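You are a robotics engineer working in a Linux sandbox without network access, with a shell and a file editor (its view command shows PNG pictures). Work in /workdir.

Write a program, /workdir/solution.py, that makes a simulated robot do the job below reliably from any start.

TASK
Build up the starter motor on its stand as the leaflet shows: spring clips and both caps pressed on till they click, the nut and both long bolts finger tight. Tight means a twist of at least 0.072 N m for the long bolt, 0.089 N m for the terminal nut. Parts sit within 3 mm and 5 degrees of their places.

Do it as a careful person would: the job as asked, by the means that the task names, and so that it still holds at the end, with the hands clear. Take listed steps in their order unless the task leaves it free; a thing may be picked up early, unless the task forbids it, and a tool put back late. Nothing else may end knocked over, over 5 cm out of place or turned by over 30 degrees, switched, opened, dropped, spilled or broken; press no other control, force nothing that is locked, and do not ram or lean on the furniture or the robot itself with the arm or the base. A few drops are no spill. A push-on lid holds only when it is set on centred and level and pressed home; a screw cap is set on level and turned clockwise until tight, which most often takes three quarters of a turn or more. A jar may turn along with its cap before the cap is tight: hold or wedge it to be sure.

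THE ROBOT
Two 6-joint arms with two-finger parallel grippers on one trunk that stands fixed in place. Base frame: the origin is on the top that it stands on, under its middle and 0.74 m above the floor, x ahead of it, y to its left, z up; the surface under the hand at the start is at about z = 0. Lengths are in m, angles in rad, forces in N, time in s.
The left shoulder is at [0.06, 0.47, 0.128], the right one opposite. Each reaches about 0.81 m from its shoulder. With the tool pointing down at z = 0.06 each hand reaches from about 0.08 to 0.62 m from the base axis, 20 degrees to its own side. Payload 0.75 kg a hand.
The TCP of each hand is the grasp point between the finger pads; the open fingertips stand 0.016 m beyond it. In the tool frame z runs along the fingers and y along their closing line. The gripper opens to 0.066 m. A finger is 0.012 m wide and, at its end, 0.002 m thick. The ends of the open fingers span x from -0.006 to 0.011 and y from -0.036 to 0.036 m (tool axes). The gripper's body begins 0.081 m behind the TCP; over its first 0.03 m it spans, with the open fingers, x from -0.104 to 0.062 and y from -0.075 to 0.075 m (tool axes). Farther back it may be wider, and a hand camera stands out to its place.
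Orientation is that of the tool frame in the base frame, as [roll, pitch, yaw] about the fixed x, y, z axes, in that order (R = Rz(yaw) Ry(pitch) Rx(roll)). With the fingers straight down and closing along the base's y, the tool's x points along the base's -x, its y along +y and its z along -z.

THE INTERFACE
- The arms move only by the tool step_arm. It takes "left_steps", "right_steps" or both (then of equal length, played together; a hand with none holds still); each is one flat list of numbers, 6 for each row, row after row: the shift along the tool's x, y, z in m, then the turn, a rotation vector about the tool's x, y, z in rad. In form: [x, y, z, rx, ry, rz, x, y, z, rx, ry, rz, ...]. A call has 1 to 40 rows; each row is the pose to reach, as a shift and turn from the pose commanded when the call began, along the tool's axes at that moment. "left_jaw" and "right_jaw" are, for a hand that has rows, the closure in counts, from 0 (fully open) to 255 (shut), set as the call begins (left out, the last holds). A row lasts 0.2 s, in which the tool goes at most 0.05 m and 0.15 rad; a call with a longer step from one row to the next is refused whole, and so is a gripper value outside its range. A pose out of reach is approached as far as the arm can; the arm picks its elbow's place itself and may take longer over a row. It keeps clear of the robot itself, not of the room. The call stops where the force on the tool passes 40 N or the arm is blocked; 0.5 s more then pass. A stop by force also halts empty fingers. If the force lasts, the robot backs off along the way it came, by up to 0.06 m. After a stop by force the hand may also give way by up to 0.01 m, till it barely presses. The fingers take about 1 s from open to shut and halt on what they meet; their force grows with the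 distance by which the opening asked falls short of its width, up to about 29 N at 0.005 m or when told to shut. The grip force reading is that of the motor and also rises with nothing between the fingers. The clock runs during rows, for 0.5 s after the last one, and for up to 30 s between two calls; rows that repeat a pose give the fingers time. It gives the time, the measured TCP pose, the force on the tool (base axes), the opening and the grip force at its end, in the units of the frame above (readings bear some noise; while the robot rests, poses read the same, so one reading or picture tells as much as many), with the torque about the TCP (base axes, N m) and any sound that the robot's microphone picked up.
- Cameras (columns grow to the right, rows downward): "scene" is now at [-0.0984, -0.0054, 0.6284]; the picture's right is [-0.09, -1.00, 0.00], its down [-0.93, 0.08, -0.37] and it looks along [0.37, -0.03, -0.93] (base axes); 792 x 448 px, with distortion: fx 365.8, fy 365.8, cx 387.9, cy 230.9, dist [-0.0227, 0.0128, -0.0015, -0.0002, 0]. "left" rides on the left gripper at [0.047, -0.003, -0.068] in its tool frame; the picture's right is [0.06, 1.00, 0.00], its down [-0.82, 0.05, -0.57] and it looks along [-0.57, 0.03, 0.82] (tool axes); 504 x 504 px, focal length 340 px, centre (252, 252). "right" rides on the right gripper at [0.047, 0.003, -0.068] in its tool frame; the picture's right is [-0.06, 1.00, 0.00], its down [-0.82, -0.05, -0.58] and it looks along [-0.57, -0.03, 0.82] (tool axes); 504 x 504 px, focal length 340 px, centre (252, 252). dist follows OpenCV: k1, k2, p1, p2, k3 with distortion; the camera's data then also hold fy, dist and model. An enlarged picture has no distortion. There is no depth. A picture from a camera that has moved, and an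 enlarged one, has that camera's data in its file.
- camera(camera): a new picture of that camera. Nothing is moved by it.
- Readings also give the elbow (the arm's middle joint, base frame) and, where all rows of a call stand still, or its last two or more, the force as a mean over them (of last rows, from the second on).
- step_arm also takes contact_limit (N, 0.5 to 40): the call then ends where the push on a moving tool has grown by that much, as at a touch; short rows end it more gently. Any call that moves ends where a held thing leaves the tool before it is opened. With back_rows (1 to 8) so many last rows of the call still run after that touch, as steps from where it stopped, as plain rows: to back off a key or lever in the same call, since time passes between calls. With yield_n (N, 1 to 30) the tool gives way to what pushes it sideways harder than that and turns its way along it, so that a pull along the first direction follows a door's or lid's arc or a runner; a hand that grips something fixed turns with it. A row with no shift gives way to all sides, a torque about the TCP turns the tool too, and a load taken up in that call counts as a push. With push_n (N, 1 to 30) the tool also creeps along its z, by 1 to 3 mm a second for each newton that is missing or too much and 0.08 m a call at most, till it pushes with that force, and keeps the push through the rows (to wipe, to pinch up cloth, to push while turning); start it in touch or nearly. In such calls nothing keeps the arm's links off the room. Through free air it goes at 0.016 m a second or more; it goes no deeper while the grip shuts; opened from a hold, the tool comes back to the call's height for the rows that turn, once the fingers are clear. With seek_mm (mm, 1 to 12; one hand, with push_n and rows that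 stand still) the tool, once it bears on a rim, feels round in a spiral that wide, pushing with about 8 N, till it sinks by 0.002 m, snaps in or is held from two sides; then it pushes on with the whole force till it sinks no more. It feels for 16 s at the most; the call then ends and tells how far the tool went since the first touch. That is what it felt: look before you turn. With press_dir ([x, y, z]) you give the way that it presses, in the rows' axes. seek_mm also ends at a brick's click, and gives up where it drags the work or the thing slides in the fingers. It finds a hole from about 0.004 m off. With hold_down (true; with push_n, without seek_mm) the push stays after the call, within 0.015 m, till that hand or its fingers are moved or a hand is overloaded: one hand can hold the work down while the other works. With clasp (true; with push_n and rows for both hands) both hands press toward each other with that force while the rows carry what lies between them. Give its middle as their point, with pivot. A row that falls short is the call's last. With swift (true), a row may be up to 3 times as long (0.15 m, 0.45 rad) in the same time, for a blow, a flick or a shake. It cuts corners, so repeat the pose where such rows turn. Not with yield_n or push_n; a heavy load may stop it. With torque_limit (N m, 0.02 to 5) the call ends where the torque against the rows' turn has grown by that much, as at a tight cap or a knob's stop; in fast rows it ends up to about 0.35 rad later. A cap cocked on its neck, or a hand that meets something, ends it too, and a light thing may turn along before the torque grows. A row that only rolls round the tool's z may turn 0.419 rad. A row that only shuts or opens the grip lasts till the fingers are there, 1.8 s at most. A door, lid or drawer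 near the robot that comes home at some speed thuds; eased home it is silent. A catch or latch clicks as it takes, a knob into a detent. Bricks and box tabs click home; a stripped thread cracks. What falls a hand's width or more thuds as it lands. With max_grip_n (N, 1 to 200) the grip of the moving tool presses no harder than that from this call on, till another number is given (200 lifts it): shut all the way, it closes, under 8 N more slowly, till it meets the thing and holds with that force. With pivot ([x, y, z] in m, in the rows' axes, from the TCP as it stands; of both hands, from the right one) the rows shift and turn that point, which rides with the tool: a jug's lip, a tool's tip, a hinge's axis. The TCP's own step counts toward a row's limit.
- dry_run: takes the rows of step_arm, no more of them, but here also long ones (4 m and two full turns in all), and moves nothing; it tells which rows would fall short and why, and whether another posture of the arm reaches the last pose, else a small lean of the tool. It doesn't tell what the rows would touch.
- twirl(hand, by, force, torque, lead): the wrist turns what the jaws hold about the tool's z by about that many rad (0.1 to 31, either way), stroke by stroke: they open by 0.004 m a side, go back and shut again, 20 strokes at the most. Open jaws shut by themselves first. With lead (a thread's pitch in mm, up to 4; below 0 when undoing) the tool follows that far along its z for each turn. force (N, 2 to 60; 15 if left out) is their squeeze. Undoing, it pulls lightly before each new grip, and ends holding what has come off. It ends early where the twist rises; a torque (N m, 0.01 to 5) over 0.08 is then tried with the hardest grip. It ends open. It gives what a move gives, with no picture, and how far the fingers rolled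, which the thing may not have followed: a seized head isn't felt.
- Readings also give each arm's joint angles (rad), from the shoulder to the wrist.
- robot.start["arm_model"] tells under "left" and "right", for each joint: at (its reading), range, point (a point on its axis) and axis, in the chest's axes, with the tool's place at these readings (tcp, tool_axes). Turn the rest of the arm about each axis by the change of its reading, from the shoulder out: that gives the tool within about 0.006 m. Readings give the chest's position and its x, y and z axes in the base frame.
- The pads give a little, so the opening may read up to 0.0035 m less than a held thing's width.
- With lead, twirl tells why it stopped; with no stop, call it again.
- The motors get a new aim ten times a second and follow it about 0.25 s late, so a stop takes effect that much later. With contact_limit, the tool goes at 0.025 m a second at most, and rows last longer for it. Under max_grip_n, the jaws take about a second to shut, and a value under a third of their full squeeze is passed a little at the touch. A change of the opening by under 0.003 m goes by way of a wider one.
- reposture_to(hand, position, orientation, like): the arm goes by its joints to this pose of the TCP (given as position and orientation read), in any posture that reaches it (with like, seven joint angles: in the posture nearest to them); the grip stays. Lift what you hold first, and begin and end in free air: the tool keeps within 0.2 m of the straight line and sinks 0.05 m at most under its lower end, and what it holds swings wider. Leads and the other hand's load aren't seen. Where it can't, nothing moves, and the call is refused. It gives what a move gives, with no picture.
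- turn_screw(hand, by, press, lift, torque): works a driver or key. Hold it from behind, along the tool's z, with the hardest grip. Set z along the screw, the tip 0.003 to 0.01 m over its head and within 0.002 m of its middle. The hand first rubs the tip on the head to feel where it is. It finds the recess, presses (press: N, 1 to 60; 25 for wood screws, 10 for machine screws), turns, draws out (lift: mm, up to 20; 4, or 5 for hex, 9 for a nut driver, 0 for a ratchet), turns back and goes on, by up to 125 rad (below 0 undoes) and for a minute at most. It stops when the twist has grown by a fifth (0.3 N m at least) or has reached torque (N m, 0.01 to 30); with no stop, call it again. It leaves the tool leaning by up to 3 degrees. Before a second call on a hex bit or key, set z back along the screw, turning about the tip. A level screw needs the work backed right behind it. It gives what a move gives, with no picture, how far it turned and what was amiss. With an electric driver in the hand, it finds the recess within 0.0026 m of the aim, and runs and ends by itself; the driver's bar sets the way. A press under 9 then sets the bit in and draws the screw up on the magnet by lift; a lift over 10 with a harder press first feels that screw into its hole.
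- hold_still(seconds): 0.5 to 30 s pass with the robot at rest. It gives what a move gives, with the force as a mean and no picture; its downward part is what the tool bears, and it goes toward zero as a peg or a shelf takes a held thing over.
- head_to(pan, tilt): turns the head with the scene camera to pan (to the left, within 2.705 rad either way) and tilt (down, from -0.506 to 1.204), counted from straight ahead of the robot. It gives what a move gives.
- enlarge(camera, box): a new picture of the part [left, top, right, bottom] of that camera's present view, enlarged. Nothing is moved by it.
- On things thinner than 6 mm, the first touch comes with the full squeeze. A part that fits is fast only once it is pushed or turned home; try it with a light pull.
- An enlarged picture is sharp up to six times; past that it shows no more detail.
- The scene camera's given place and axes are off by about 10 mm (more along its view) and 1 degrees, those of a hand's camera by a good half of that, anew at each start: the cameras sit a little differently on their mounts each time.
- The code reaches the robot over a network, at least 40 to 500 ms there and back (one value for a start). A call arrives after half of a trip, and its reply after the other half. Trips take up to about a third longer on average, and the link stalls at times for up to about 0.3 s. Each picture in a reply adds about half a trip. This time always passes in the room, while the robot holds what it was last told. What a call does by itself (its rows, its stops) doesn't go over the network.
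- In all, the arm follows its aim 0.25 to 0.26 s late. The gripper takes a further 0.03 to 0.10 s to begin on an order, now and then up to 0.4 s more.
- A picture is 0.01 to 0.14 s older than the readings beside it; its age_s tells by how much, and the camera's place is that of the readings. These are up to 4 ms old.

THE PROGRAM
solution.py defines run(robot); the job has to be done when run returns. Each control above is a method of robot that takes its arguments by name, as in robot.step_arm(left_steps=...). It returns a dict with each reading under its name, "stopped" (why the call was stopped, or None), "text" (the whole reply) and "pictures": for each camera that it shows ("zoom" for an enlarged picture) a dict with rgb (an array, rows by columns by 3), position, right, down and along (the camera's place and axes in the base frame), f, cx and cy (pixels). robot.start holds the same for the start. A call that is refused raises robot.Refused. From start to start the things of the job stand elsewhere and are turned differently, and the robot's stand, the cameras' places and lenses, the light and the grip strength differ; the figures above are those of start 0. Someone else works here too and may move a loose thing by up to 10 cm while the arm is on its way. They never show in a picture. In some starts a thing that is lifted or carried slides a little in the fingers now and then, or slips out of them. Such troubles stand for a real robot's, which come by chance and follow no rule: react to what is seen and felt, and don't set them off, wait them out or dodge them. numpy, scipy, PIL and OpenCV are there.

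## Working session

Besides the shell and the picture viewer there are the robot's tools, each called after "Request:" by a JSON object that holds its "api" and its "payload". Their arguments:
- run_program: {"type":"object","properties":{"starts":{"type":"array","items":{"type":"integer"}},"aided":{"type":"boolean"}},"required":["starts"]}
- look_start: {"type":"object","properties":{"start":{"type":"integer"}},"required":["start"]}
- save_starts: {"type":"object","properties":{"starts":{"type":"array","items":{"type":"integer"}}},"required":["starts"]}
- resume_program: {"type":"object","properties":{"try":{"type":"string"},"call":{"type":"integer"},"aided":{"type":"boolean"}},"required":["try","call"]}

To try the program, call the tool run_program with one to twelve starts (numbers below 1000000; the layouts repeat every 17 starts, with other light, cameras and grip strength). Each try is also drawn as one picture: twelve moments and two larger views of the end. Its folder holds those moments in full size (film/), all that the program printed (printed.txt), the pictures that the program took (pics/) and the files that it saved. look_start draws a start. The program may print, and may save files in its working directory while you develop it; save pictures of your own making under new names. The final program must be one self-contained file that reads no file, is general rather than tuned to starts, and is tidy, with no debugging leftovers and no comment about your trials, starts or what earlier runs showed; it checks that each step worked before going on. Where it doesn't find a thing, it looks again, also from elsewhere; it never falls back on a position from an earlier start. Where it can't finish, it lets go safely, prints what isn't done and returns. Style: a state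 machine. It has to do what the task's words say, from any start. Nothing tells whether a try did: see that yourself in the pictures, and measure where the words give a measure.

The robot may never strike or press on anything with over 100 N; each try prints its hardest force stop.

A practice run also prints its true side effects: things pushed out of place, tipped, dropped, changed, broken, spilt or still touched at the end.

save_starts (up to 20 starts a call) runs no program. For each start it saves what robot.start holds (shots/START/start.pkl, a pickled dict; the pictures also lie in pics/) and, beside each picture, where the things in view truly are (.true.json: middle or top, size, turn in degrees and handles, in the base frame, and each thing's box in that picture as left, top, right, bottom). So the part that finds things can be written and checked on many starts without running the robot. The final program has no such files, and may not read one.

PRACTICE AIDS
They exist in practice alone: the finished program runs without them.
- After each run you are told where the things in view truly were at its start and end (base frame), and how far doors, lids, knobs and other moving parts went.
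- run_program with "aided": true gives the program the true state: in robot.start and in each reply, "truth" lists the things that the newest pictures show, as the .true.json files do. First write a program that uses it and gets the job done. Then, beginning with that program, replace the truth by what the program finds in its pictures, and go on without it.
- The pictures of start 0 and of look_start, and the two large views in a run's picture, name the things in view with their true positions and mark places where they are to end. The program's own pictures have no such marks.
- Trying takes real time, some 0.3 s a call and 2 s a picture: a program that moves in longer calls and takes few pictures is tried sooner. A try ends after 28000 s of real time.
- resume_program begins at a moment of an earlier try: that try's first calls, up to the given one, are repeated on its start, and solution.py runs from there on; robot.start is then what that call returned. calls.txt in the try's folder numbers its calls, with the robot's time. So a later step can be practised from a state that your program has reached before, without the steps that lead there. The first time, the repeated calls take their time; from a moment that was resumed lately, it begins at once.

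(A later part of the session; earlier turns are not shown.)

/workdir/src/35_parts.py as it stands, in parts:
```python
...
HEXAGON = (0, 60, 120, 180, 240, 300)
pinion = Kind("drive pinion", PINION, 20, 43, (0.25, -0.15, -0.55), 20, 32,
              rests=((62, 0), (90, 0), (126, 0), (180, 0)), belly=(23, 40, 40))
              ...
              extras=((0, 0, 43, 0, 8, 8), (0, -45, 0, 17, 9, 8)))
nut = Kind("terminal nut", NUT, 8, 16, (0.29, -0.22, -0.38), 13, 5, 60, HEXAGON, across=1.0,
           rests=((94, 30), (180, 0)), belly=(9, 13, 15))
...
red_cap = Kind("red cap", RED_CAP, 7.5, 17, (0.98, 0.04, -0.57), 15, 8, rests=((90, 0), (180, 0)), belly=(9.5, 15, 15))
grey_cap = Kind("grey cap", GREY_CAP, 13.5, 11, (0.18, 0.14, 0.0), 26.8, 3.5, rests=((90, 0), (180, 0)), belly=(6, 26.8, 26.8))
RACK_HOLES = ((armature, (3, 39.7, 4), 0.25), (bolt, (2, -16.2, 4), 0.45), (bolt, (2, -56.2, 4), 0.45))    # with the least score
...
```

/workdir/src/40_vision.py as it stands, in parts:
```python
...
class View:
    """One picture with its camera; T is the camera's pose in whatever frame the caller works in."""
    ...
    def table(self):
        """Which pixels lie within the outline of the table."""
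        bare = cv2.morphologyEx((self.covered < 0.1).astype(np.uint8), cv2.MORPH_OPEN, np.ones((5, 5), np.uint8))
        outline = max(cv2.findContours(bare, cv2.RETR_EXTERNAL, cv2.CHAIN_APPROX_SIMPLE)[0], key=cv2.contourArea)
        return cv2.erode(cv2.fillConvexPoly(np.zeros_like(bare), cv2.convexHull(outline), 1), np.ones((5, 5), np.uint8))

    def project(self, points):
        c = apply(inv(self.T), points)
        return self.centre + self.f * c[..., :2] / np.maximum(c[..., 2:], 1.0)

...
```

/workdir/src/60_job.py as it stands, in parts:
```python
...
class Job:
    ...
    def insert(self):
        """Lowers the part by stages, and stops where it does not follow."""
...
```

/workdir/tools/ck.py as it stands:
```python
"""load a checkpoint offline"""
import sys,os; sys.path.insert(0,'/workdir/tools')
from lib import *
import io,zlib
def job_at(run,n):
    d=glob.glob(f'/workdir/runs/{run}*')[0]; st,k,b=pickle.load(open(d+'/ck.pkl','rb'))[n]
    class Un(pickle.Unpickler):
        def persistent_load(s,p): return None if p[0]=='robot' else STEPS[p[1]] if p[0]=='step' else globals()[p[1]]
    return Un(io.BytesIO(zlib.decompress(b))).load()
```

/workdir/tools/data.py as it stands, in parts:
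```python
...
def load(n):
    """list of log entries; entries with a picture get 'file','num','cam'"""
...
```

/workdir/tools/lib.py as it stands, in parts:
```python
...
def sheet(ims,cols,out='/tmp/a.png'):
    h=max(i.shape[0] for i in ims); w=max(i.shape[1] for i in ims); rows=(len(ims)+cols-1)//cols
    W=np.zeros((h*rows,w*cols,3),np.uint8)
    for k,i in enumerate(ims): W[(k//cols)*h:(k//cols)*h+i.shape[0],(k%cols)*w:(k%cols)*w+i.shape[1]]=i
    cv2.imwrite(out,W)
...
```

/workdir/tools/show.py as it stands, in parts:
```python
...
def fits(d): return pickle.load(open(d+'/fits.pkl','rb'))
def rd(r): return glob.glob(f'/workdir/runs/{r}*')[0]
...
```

```bash
cd /workdir && cat runs/024*/note.txt | cut -c1-250
```

```text
8 0 ...........XXXXXX ............XXXXX
10 15 ..........XXXXXXX ............XXXXX
12 30 ...........XXXXXX .............XXXX
14 45 ...........XXXXXX ............XXXXX
16 60 ...........XXXXXX ............XXXXX
18 75 .............XXXX ..............XXX
20 90 ............XXXXX .............XXXX
22 105 ............XXXXX ..............XXX
24 120 ............XXXXX ..............XXX
26 135 .XXXXXXXXXXXXXXXX .XXXXXXXXXXXXXXXX
28 150 .XXXXXXXXXXXXXXXX .XXXXXXXXXXXXXXXX
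30 165 .XXXXXXXXXXXXXXXX .XXXXXXXXXXXXXXXX
32 180 XXXXXXXXXXXXXXXXX XXXXXXXXXXXXXXXXX
33 ...........XXXXX 121
42 stay . up ................. out ........... slant ............ jump .
43 done [ 106.  -350.4   65.6] [ 107.5 -347.9   70. ]
```

```bash
cd /workdir && python - <<'E'
import sys; sys.path.insert(0,'/workdir/tools')
from show import *
ims=[]
for r in ('022a_start1','022_start16','022_start12'):
    d=rd(r); L={e['n']:e for e in load(d)}
    for f in [f for f in fits(d) if f['what']=='tip'][:(12 if r!='022_start12' else 0)]+[f for f in fits(d) if f['what']=='tip' and r=='022_start12' and f['name'] in('drive pinion',)][:1]:
        v=View(pic(L[f['n']]),f['cam']); c=v.project(f['at']+(0,0,6)); h=85 if f['name']=='drive pinion' else 50
        im=cv2.getRectSubPix(v.rgb[:,:,::-1].copy(),(2*h,2*h),tuple(map(float,c))); im=cv2.resize(im,(220,220),interpolation=cv2.INTER_CUBIC); cv2.putText(im,f"{r[-2:]} {f['n']}",(3,14),0,0.45,(255,255,255),1); ims.append(im)
d=rd('022_start13'); L={e['n']:e for e in load(d)}; ims.append(cv2.resize(pic(L[120])['rgb'][:,:,::-1],(220,220),interpolation=cv2.INTER_AREA))
sheet(ims,6)
from ck import job_at
j=job_at('022_start13',19); print([(p.kind.name,p.T[:2,3].round()) for p in j.table.loose if p.T[1,3]<0 and p.kind.name in('terminal nut','red cap','grey cap')])
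E
```

```text
[('grey cap', array([  20., -153.])), ('red cap', array([  59., -324.])), ('terminal nut', array([  91., -128.]))]
```

View /tmp/a.png

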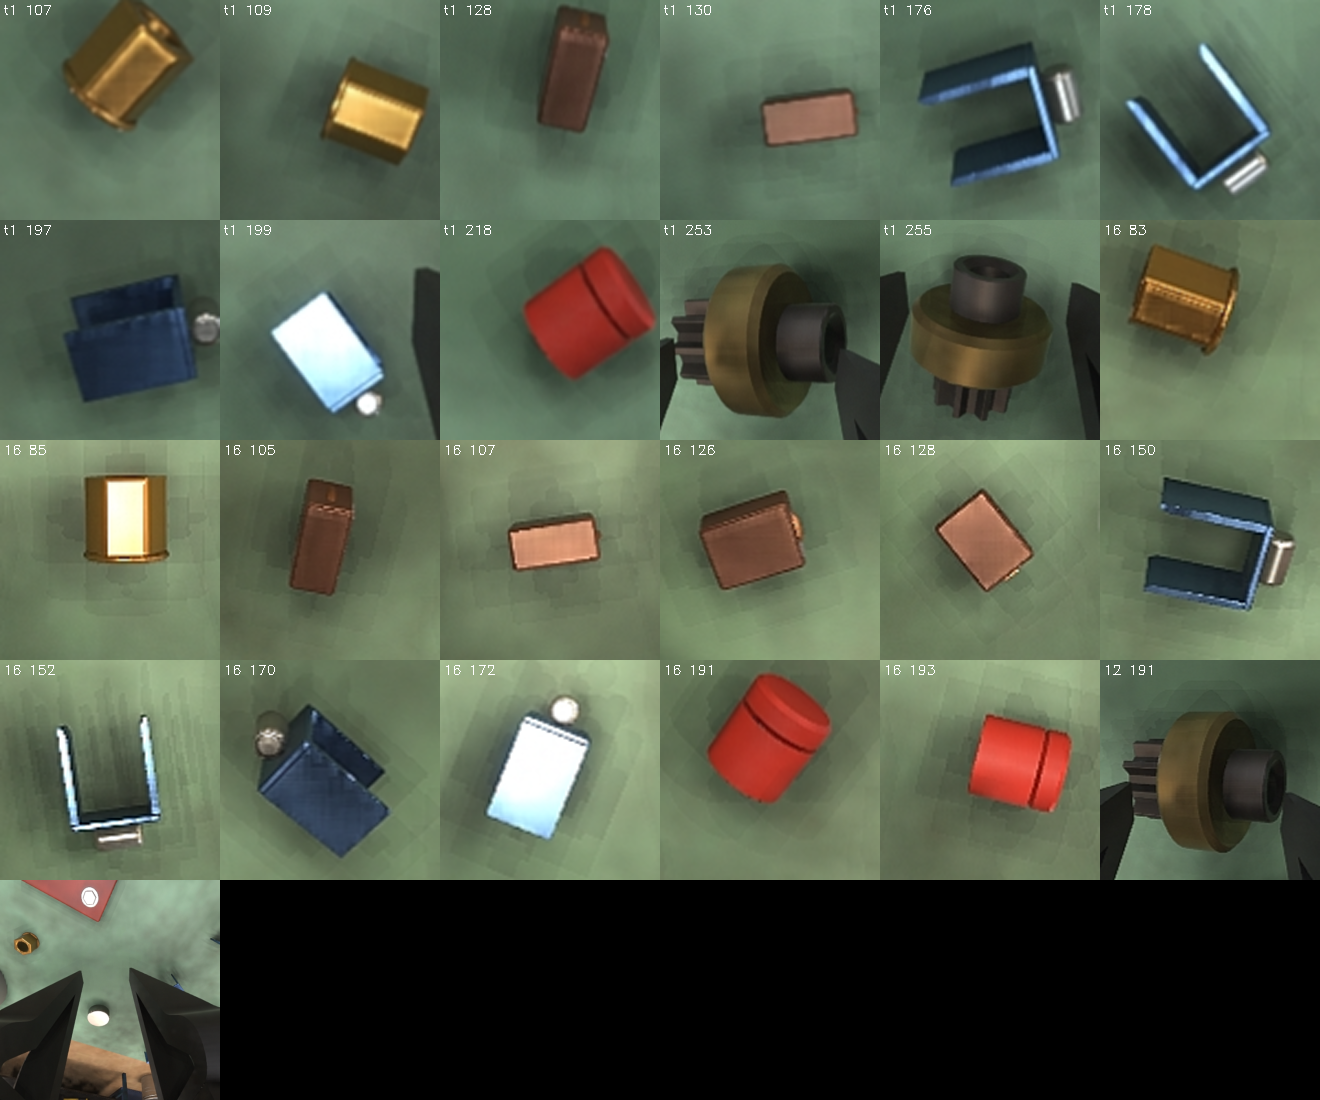

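```bash
cd /workdir && wc -l src/*
```

```text
    80 src/10_geom.py
   123 src/20_shape.py
   109 src/30_models.py
   176 src/35_parts.py
   237 src/40_vision.py
    65 src/45_room.py
   380 src/50_arm.py
   186 src/55_table.py
   176 src/58_hand.py
   449 src/60_job.py
  1981 total
```

```bash
cd /workdir && cat src/10_geom* src/20_shape* src/30_models*
```

```text
import re
from contextlib import suppress
from dataclasses import dataclass
from functools import cached_property, lru_cache

import cv2
import numpy as np
from scipy.spatial import ConvexHull
from scipy.spatial.transform import Rotation
from scipy.stats import siegelslopes


# ---------------------------------------------------------------- poses (lengths in mm)

def pose(at=(0, 0, 0), turn=(0, 0, 0)):
    """A 4 x 4 pose from a place and a rotation vector."""
    T = np.eye(4)
    T[:3, :3] = cv2.Rodrigues(np.array(turn, float))[0]
    T[:3, 3] = at
    return T


def flat(x, y, z=0.0, yaw=0.0):
    return pose((x, y, z), (0, 0, yaw))


def turns(degrees):
    return [flat(0, 0, 0, yaw) for yaw in np.radians(degrees)]


def inv(T):
    U = np.eye(4)
    U[:3, :3] = T[:3, :3].T
    U[:3, 3] = -T[:3, :3].T @ T[:3, 3]
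    return U


def apply(T, points):
    return np.asarray(points, float) @ T[:3, :3].T + T[:3, 3]


def rotvec(R):
    return Rotation.from_matrix(R[:3, :3]).as_rotvec()


def twist(T):
    return np.r_[T[:3, 3], rotvec(T)]


def yaw_of(T):
    return float(np.arctan2(T[1, 0] - T[0, 1], T[0, 0] + T[1, 1]))


def tilt_of(T):
    return float(np.arccos(np.clip(T[2, 2], -1, 1)))


def wrap(angle, period=2 * np.pi):
    return (angle + period / 2) % period - period / 2


def spread(*sizes):
    """A pose covariance from three lengths (mm) and three angles (degrees)."""
    return np.diag(np.r_[sizes[:3], np.radians(sizes[3:])] ** 2)


def carried(cov, T):
    """A pose covariance of frame B as one of frame A, where T is B as seen from A."""
    A = carry_over(T)
    return A @ cov @ A.T


def carry_over(T):
    """Maps a small shift and turn of frame B into frame A, where T is B as seen from A."""
    R, (x, y, z) = T[:3, :3], T[:3, 3]
    A = np.zeros((6, 6))
    A[:3, :3] = A[3:, 3:] = R
    A[:3, 3:] = np.array([[0, -z, y], [z, 0, -x], [-y, x, 0]]) @ R
    return A


# ---------------------------------------------------------------- shapes

class Shape:
    """The edges of a thing, for finding it, and its solids, for telling what it hides."""

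    def __init__(self, spacing=1.5):
        self.spacing = spacing
        self.points, self.tangents = np.zeros((0, 3)), np.zeros((0, 3))
        self.walls, self.tubes, self.blocks = [], [], []

    def _count(self, length, least):
        return max(least, int(length / self.spacing))

    def _add(self, points, tangents):
        self.points = np.vstack([self.points, points])
        self.tangents = np.vstack([self.tangents, tangents])

    def ring(self, r, z, at=(0, 0)):
        n = self._count(2 * np.pi * r, 16)
        a = (np.arange(n) + 0.5) * 2 * np.pi / n
        c, s, o = np.cos(a), np.sin(a), np.zeros(n)
        self._add(np.c_[at[0] + r * c, at[1] + r * s, z + o], np.c_[-s, c, o])

    def line(self, a, b):
        a, b = np.array(a, float), np.array(b, float)
        length = np.linalg.norm(b - a)
        n = self._count(length, 2)
        self._add(a + np.outer((np.arange(n) + 0.7) / (n + 0.4), b - a), np.tile((b - a) / length, (n, 1)))

    def tube(self, r, z0, z1, bore=0.0, at=(0, 0), outline=True):
        self.tubes.append((at[0], at[1], z0, z1, bore, r))
        if outline:
            n = self._count(z1 - z0, 2)
            self.walls += [(at[0], at[1], z0 + (z1 - z0) * (i + 0.7) / (n + 0.4), r) for i in range(n)]

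    def turned(self, rings=(), walls=(), fill=(), at=(0, 0)):
        """Adds a round body: its rings (r, z), its walls and its unseen fill (r, z0, z1 and any bore)."""
        for ring in rings:
            self.ring(*ring, at=at)
        for wall in walls:
            self.tube(*wall, at=at)
        for solid in fill:
            self.tube(*solid, at=at, outline=False)
        return self

    def hull(self, corners):
        self.blocks.append(np.unique(ConvexHull(corners).equations.round(6), axis=0))

    def prism(self, corners, z0, z1, edges="tbs"):
        """A convex upright prism; edges names which of its top, bottom and side edges show."""
        corners = [tuple(c) for c in corners]
        self.hull([c + (z,) for c in corners for z in (z0, z1)])
        for a, b in zip(corners, corners[1:] + corners[:1]):
            if "t" in edges:
                self.line(a + (z1,), b + (z1,))
            if "b" in edges:
                self.line(a + (z0,), b + (z0,))
            if "s" in edges:
                self.line(a + (z0,), a + (z1,))

    def box(self, x0, x1, y0, y1, z0, z1, edges="tbs", yaw=0.0):
        corners = apply(flat(0, 0, 0, yaw), [(x0, y0, 0), (x1, y0, 0), (x1, y1, 0), (x0, y1, 0)])
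        self.prism(corners[:, :2], z0, z1, edges)

    def hexagon(self, flats, z0, z1, at=(0, 0), edges="tbs", yaw=0.0):
        a = yaw + np.arange(6) * np.pi / 3
        self.prism(np.c_[np.cos(a), np.sin(a)] * flats / np.sqrt(3) + at, z0, z1, edges)

    def add(self, other, T):
        """Takes in another shape that stands upright at T."""
        T = flat(*T[:3, 3], yaw_of(T))
        R, t = T[:3, :3], T[:3, 3]
        self._add(apply(T, other.points), other.tangents @ R.T)
        self.walls += [(*apply(T, wall[:3]), wall[3]) for wall in other.walls]
        self.tubes += [(*apply(T, tube[:3]), tube[3] + t[2], *tube[4:]) for tube in other.tubes]
        self.blocks += [np.c_[faces[:, :3] @ R.T, faces[:, 3] - faces[:, :3] @ R.T @ t] for faces in other.blocks]

    def outside(self):
        """A few points on its outside."""
        a = np.arange(8) * np.pi / 4
        rims = [np.c_[x + r * np.cos(a), y + r * np.sin(a), z + 0 * a] for x, y, z0, z1, _, r in self.tubes for z in (z0, z1)]
        return np.vstack(rims + [self.points[::len(self.points) // 30 + 1]])

    def edges(self, eye):
        """Points and directions of all edges, with the outlines of round walls as seen from eye."""
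        if not self.walls:
            return self.points, self.tangents
        w = np.array(self.walls)
        to_eye = eye[:2] - w[:, :2]
        aside = np.arccos(np.clip(w[:, 3] / np.linalg.norm(to_eye, axis=1), -1, 1))
        heading = np.arctan2(to_eye[:, 1], to_eye[:, 0])
        rims = [np.c_[w[:, 0] + w[:, 3] * np.cos(a), w[:, 1] + w[:, 3] * np.sin(a), w[:, 2]]
                for a in (heading - aside, heading + aside)]
        return np.vstack([self.points] + rims), np.vstack([self.tangents, np.tile((0, 0, 1.0), (2 * len(w), 1))])

    def hides(self, points, eye, grow=-0.05):
        """Which points lie behind this thing as seen from eye, with its solids grown by so much."""
        ray = eye - points
        length = np.linalg.norm(ray, axis=1)
        ray = ray / length[:, None]
        ray[np.abs(ray) < 1e-9] = 1e-9
        hidden = np.zeros(len(points), bool)
        if self.tubes:
            x, y, z0, z1, bore, r = np.array(self.tubes).T[:, :, None]
            a, b = (z0 - grow - points[:, 2]) / ray[:, 2], (z1 + grow - points[:, 2]) / ray[:, 2]
            enter, leave = np.maximum(np.minimum(a, b), 0), np.minimum(np.maximum(a, b), length)
            dx, dy, level = points[:, 0] - x, points[:, 1] - y, ray[:, 0] ** 2 + ray[:, 1] ** 2
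            nearest = -(dx * ray[:, 0] + dy * ray[:, 1]) / level
            miss = dx ** 2 + dy ** 2 - nearest ** 2 * level

            def within(radius):
                half = np.sqrt(np.maximum(radius ** 2 - miss, 0) / level)
                return np.maximum(np.minimum(nearest + half, leave) - np.maximum(nearest - half, enter), 0)
            hidden |= (within(r + grow) - within(np.maximum(bore - grow, 0) * (bore > 0)) > 0.05).any(0)
        for faces in self.blocks:
            rate = ray @ faces[:, :3].T
            rate[np.abs(rate) < 1e-9] = 1e-9
            t = (grow - faces[:, 3] - points @ faces[:, :3].T) / rate
            enter = np.maximum(np.where(rate < 0, t, -np.inf).max(1), 0)
            hidden |= np.minimum(np.where(rate > 0, t, np.inf).min(1), length) - enter > 0.05
        return hidden



# ---------------------------------------------------------------- the motor and its parts
# Each part's frame lies under its middle as it stands. The stand's frame lies on the table under the
# motor's axis, with the solenoid toward -y.

EARS, BIG_STUD, SMALL_STUD = ((43.2, 0), (-43.2, 0)), (0, -62.2), (0, -83.3)
BOX_TURNS = np.radians((45, 135, -135, -45))


def stand_shape():
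    s = Shape(2.5)
    s.box(-70.1, 70.1, -115.2, 75.2, 0, 3.9, "t")
    for at in ((-57.2, -102.3), (57.2, -102.3), (-57.2, 62.2), (57.2, 62.2)):
        s.turned([(6.2, 6)], fill=[(4, 6, 10)], at=at)
    s.turned([(37.05, 81.3), (33, 81.3), (32, 80.2), (28, 77.3), (28, 69.3), (20.7, 62.1)],
             [(37.05, 77.3, 81.3, 32), (37.05, 53, 77.3, 28)], [(28, 43, 53)])
    for at in EARS:
        s.turned([(5.7, 81.4)], [(7.3, 65, 81)], at=at)
    for at in ((-36.5, 36.1), (-44.5, -36.3), (35.7, 36.1)):
        s.turned([(9.3, 50.6)], fill=[(9.3, 43, 50.6)], at=at)
    s.prism([(-43, 42), (-52, -40), (0, -32), (40, 0), (42, 42)], 43, 49, "")
    s.turned([(19.7, 140)], [(19.7, 123, 139), (20.9, 83, 123)], [(22, 53, 78)], at=(0, -71.2))
    s.turned([(3, 161.7)], [(3.75, 146, 160.7)], [(7, 141, 144)], at=BIG_STUD)
    return s.turned([(3, 150.6)], [(3.85, 141, 149.6)], at=SMALL_STUD)


def feet_shape():
    """The robot's own feet: that of the head's pole, and the plates under the arms."""
    s = Shape(3).turned([(49.3, 44)], fill=[(19, 44, 600)])
    for side in (1, -1):
        rim = [(x, side * y, 10) for x, y in ((162, 500), (162, 428), (102, 368), (18, 368), (-20, 406))]
        for a, b in zip(rim, rim[1:]):
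            s.line(a, b)
    return s


def rack_shape():
    s = Shape(3)
    s.box(-31.6, 31.6, -74.2, 74.2, 0, 53.5)
    return s


def holder_shape():
    s = Shape(1.5).turned([(35, 7.2), (31.1, 8.1), (14, 8.1)], fill=[(35, 4, 8, 14)])
    for at in EARS:
        s.turned([(8, 8), (3.8, 7.1)], fill=[(8, 4, 7.9, 3.8)], at=at)
    s.turned([(9.05, 7.1), (4.95, 7.1)], fill=[(9, 4, 7, 5)], at=BIG_STUD)
    s.box(-6.3, 6.3, -45.4, -37.2, 4, 8, "t")
    s.box(-5.5, 5.5, -54, -34, 4, 7, "")
    for turn in BOX_TURNS:
        s.box(15, 28.5, 4.5, 5.9, 8, 16, "", turn)
        s.box(15, 28.5, -5.9, -4.5, 8, 16, "", turn)
        s.box(27.1, 28.5, -4.5, 4.5, 8, 16, "", turn)
        rim = apply(flat(0, 0, 16, turn), [(15, 5.25, 0), (27.8, 5.25, 0), (27.8, -5.25, 0), (15, -5.25, 0)])
        for a, b in zip(rim, rim[1:]):
            s.line(a, b)
    return s


def cover_shape():
    s = Shape(1.5).turned([(35.5, 0.4), (35.5, 30.5), (34, 32), (11, 32), (11, 44.7), (9.8, 46), (5.35, 46)],
                          [(35.5, 0.4, 30.5), (11, 32, 44.7, 5.3)], [(34, 30.5, 32), (9.8, 44.7, 46, 5.3)])
    for at in EARS:
        s.turned([(7.4, 0.7), (7.4, 31.7)], [(7.4, 0.7, 31.7)], at=at)
    return s


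def brush_shape():
    s = Shape(0.7)
    s.box(-5.85, 5.85, -3.9, 3.9, 0, 15.5)
    return s


def clip_shape():
    s = Shape(0.8)
    s.box(-5.95, 5.95, -8.15, 8.15, 17, 18.4, "t")
    s.box(-2.8, 2.8, -4.8, 4.8, 18.4, 23.5, "")
    for side in (1, -1):
        s.box(-5.95, 5.95, 6.85 * side, 8.15 * side, 0, 17, "bs")
    return s


def nut_shape():
    s = Shape(0.8).turned([(7.9, 1.4), (4.4, 15.8)], fill=[(7.8, 0, 1.4)])
    s.hexagon(13, 1.5, 15.75, edges="ts")
    return s


def bolt_shape():
    s = Shape(0.8).turned([(6.3, 108.7), (2.3, 0.5)], fill=[(6.2, 108, 109.3)])
    s.hexagon(9.85, 109.5, 116.5, edges="ts")
    s.spacing = 2.0
    return s.turned(walls=[(2.35, 0.5, 108)])


PINION = Shape(1.5).turned([(20, 17.2), (20, 28.8), (18, 30.9), (10, 30.9), (10, 42.5), (7.7, 43), (5.7, 41)],
                           [(20, 17.2, 28.8), (10, 30.9, 42.5, 5.7)], [(18, 28.8, 30.9), (11, 0, 17.2)])
PLATE = Shape(1.5).turned([(31.5, 0.9), (31.5, 7.4), (30, 9), (10.4, 9), (10.4, 18.5), (7.35, 19), (5.35, 17)],
                          [(31.5, 0.9, 7.4), (10.4, 9, 18.5, 5.35)], [(30, 7.4, 9)])
HOUSING = Shape(2).turned([(35, 0.3), (35, 63.9), (32, 63.4)], [(35, 0.3, 63.5, 32)], [(32, 12, 51, 26)])
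ARMATURE = Shape(1.5).turned([(4.9, 2), (24, 89.2), (24, 120.7), (12.35, 133.5), (12.35, 154.8), (5, 156.7), (3.1, 178)],
                             [(5, 2, 78), (24, 89.2, 120.7), (12.35, 133.5, 154.8), (5, 156.7, 176)],
                             [(19, 78, 89.2), (19, 120.7, 129), (9, 154.8, 156.5)])
COLLAR = Shape(1).turned([(9.5, 0.3), (9.5, 6.5), (6.5, 7), (5.5, 6), (5.5, 1)], [(9.5, 0.3, 6.5, 5.5)])
GREY_CAP = Shape(1).turned([(13.4, 0.2), (13.4, 9.7)], [(13.4, 0.2, 9.7)])
RED_CAP = Shape(1).turned([(7.5, 0.4), (7.5, 12.3), (7.5, 15.5)], [(7.5, 0.4, 15.5)])
STAND, FEET, RACK, HOLDER, COVER = stand_shape(), feet_shape(), rack_shape(), holder_shape(), cover_shape()
BRUSH, CLIP, NUT, BOLT = brush_shape(), clip_shape(), nut_shape(), bolt_shape()
```

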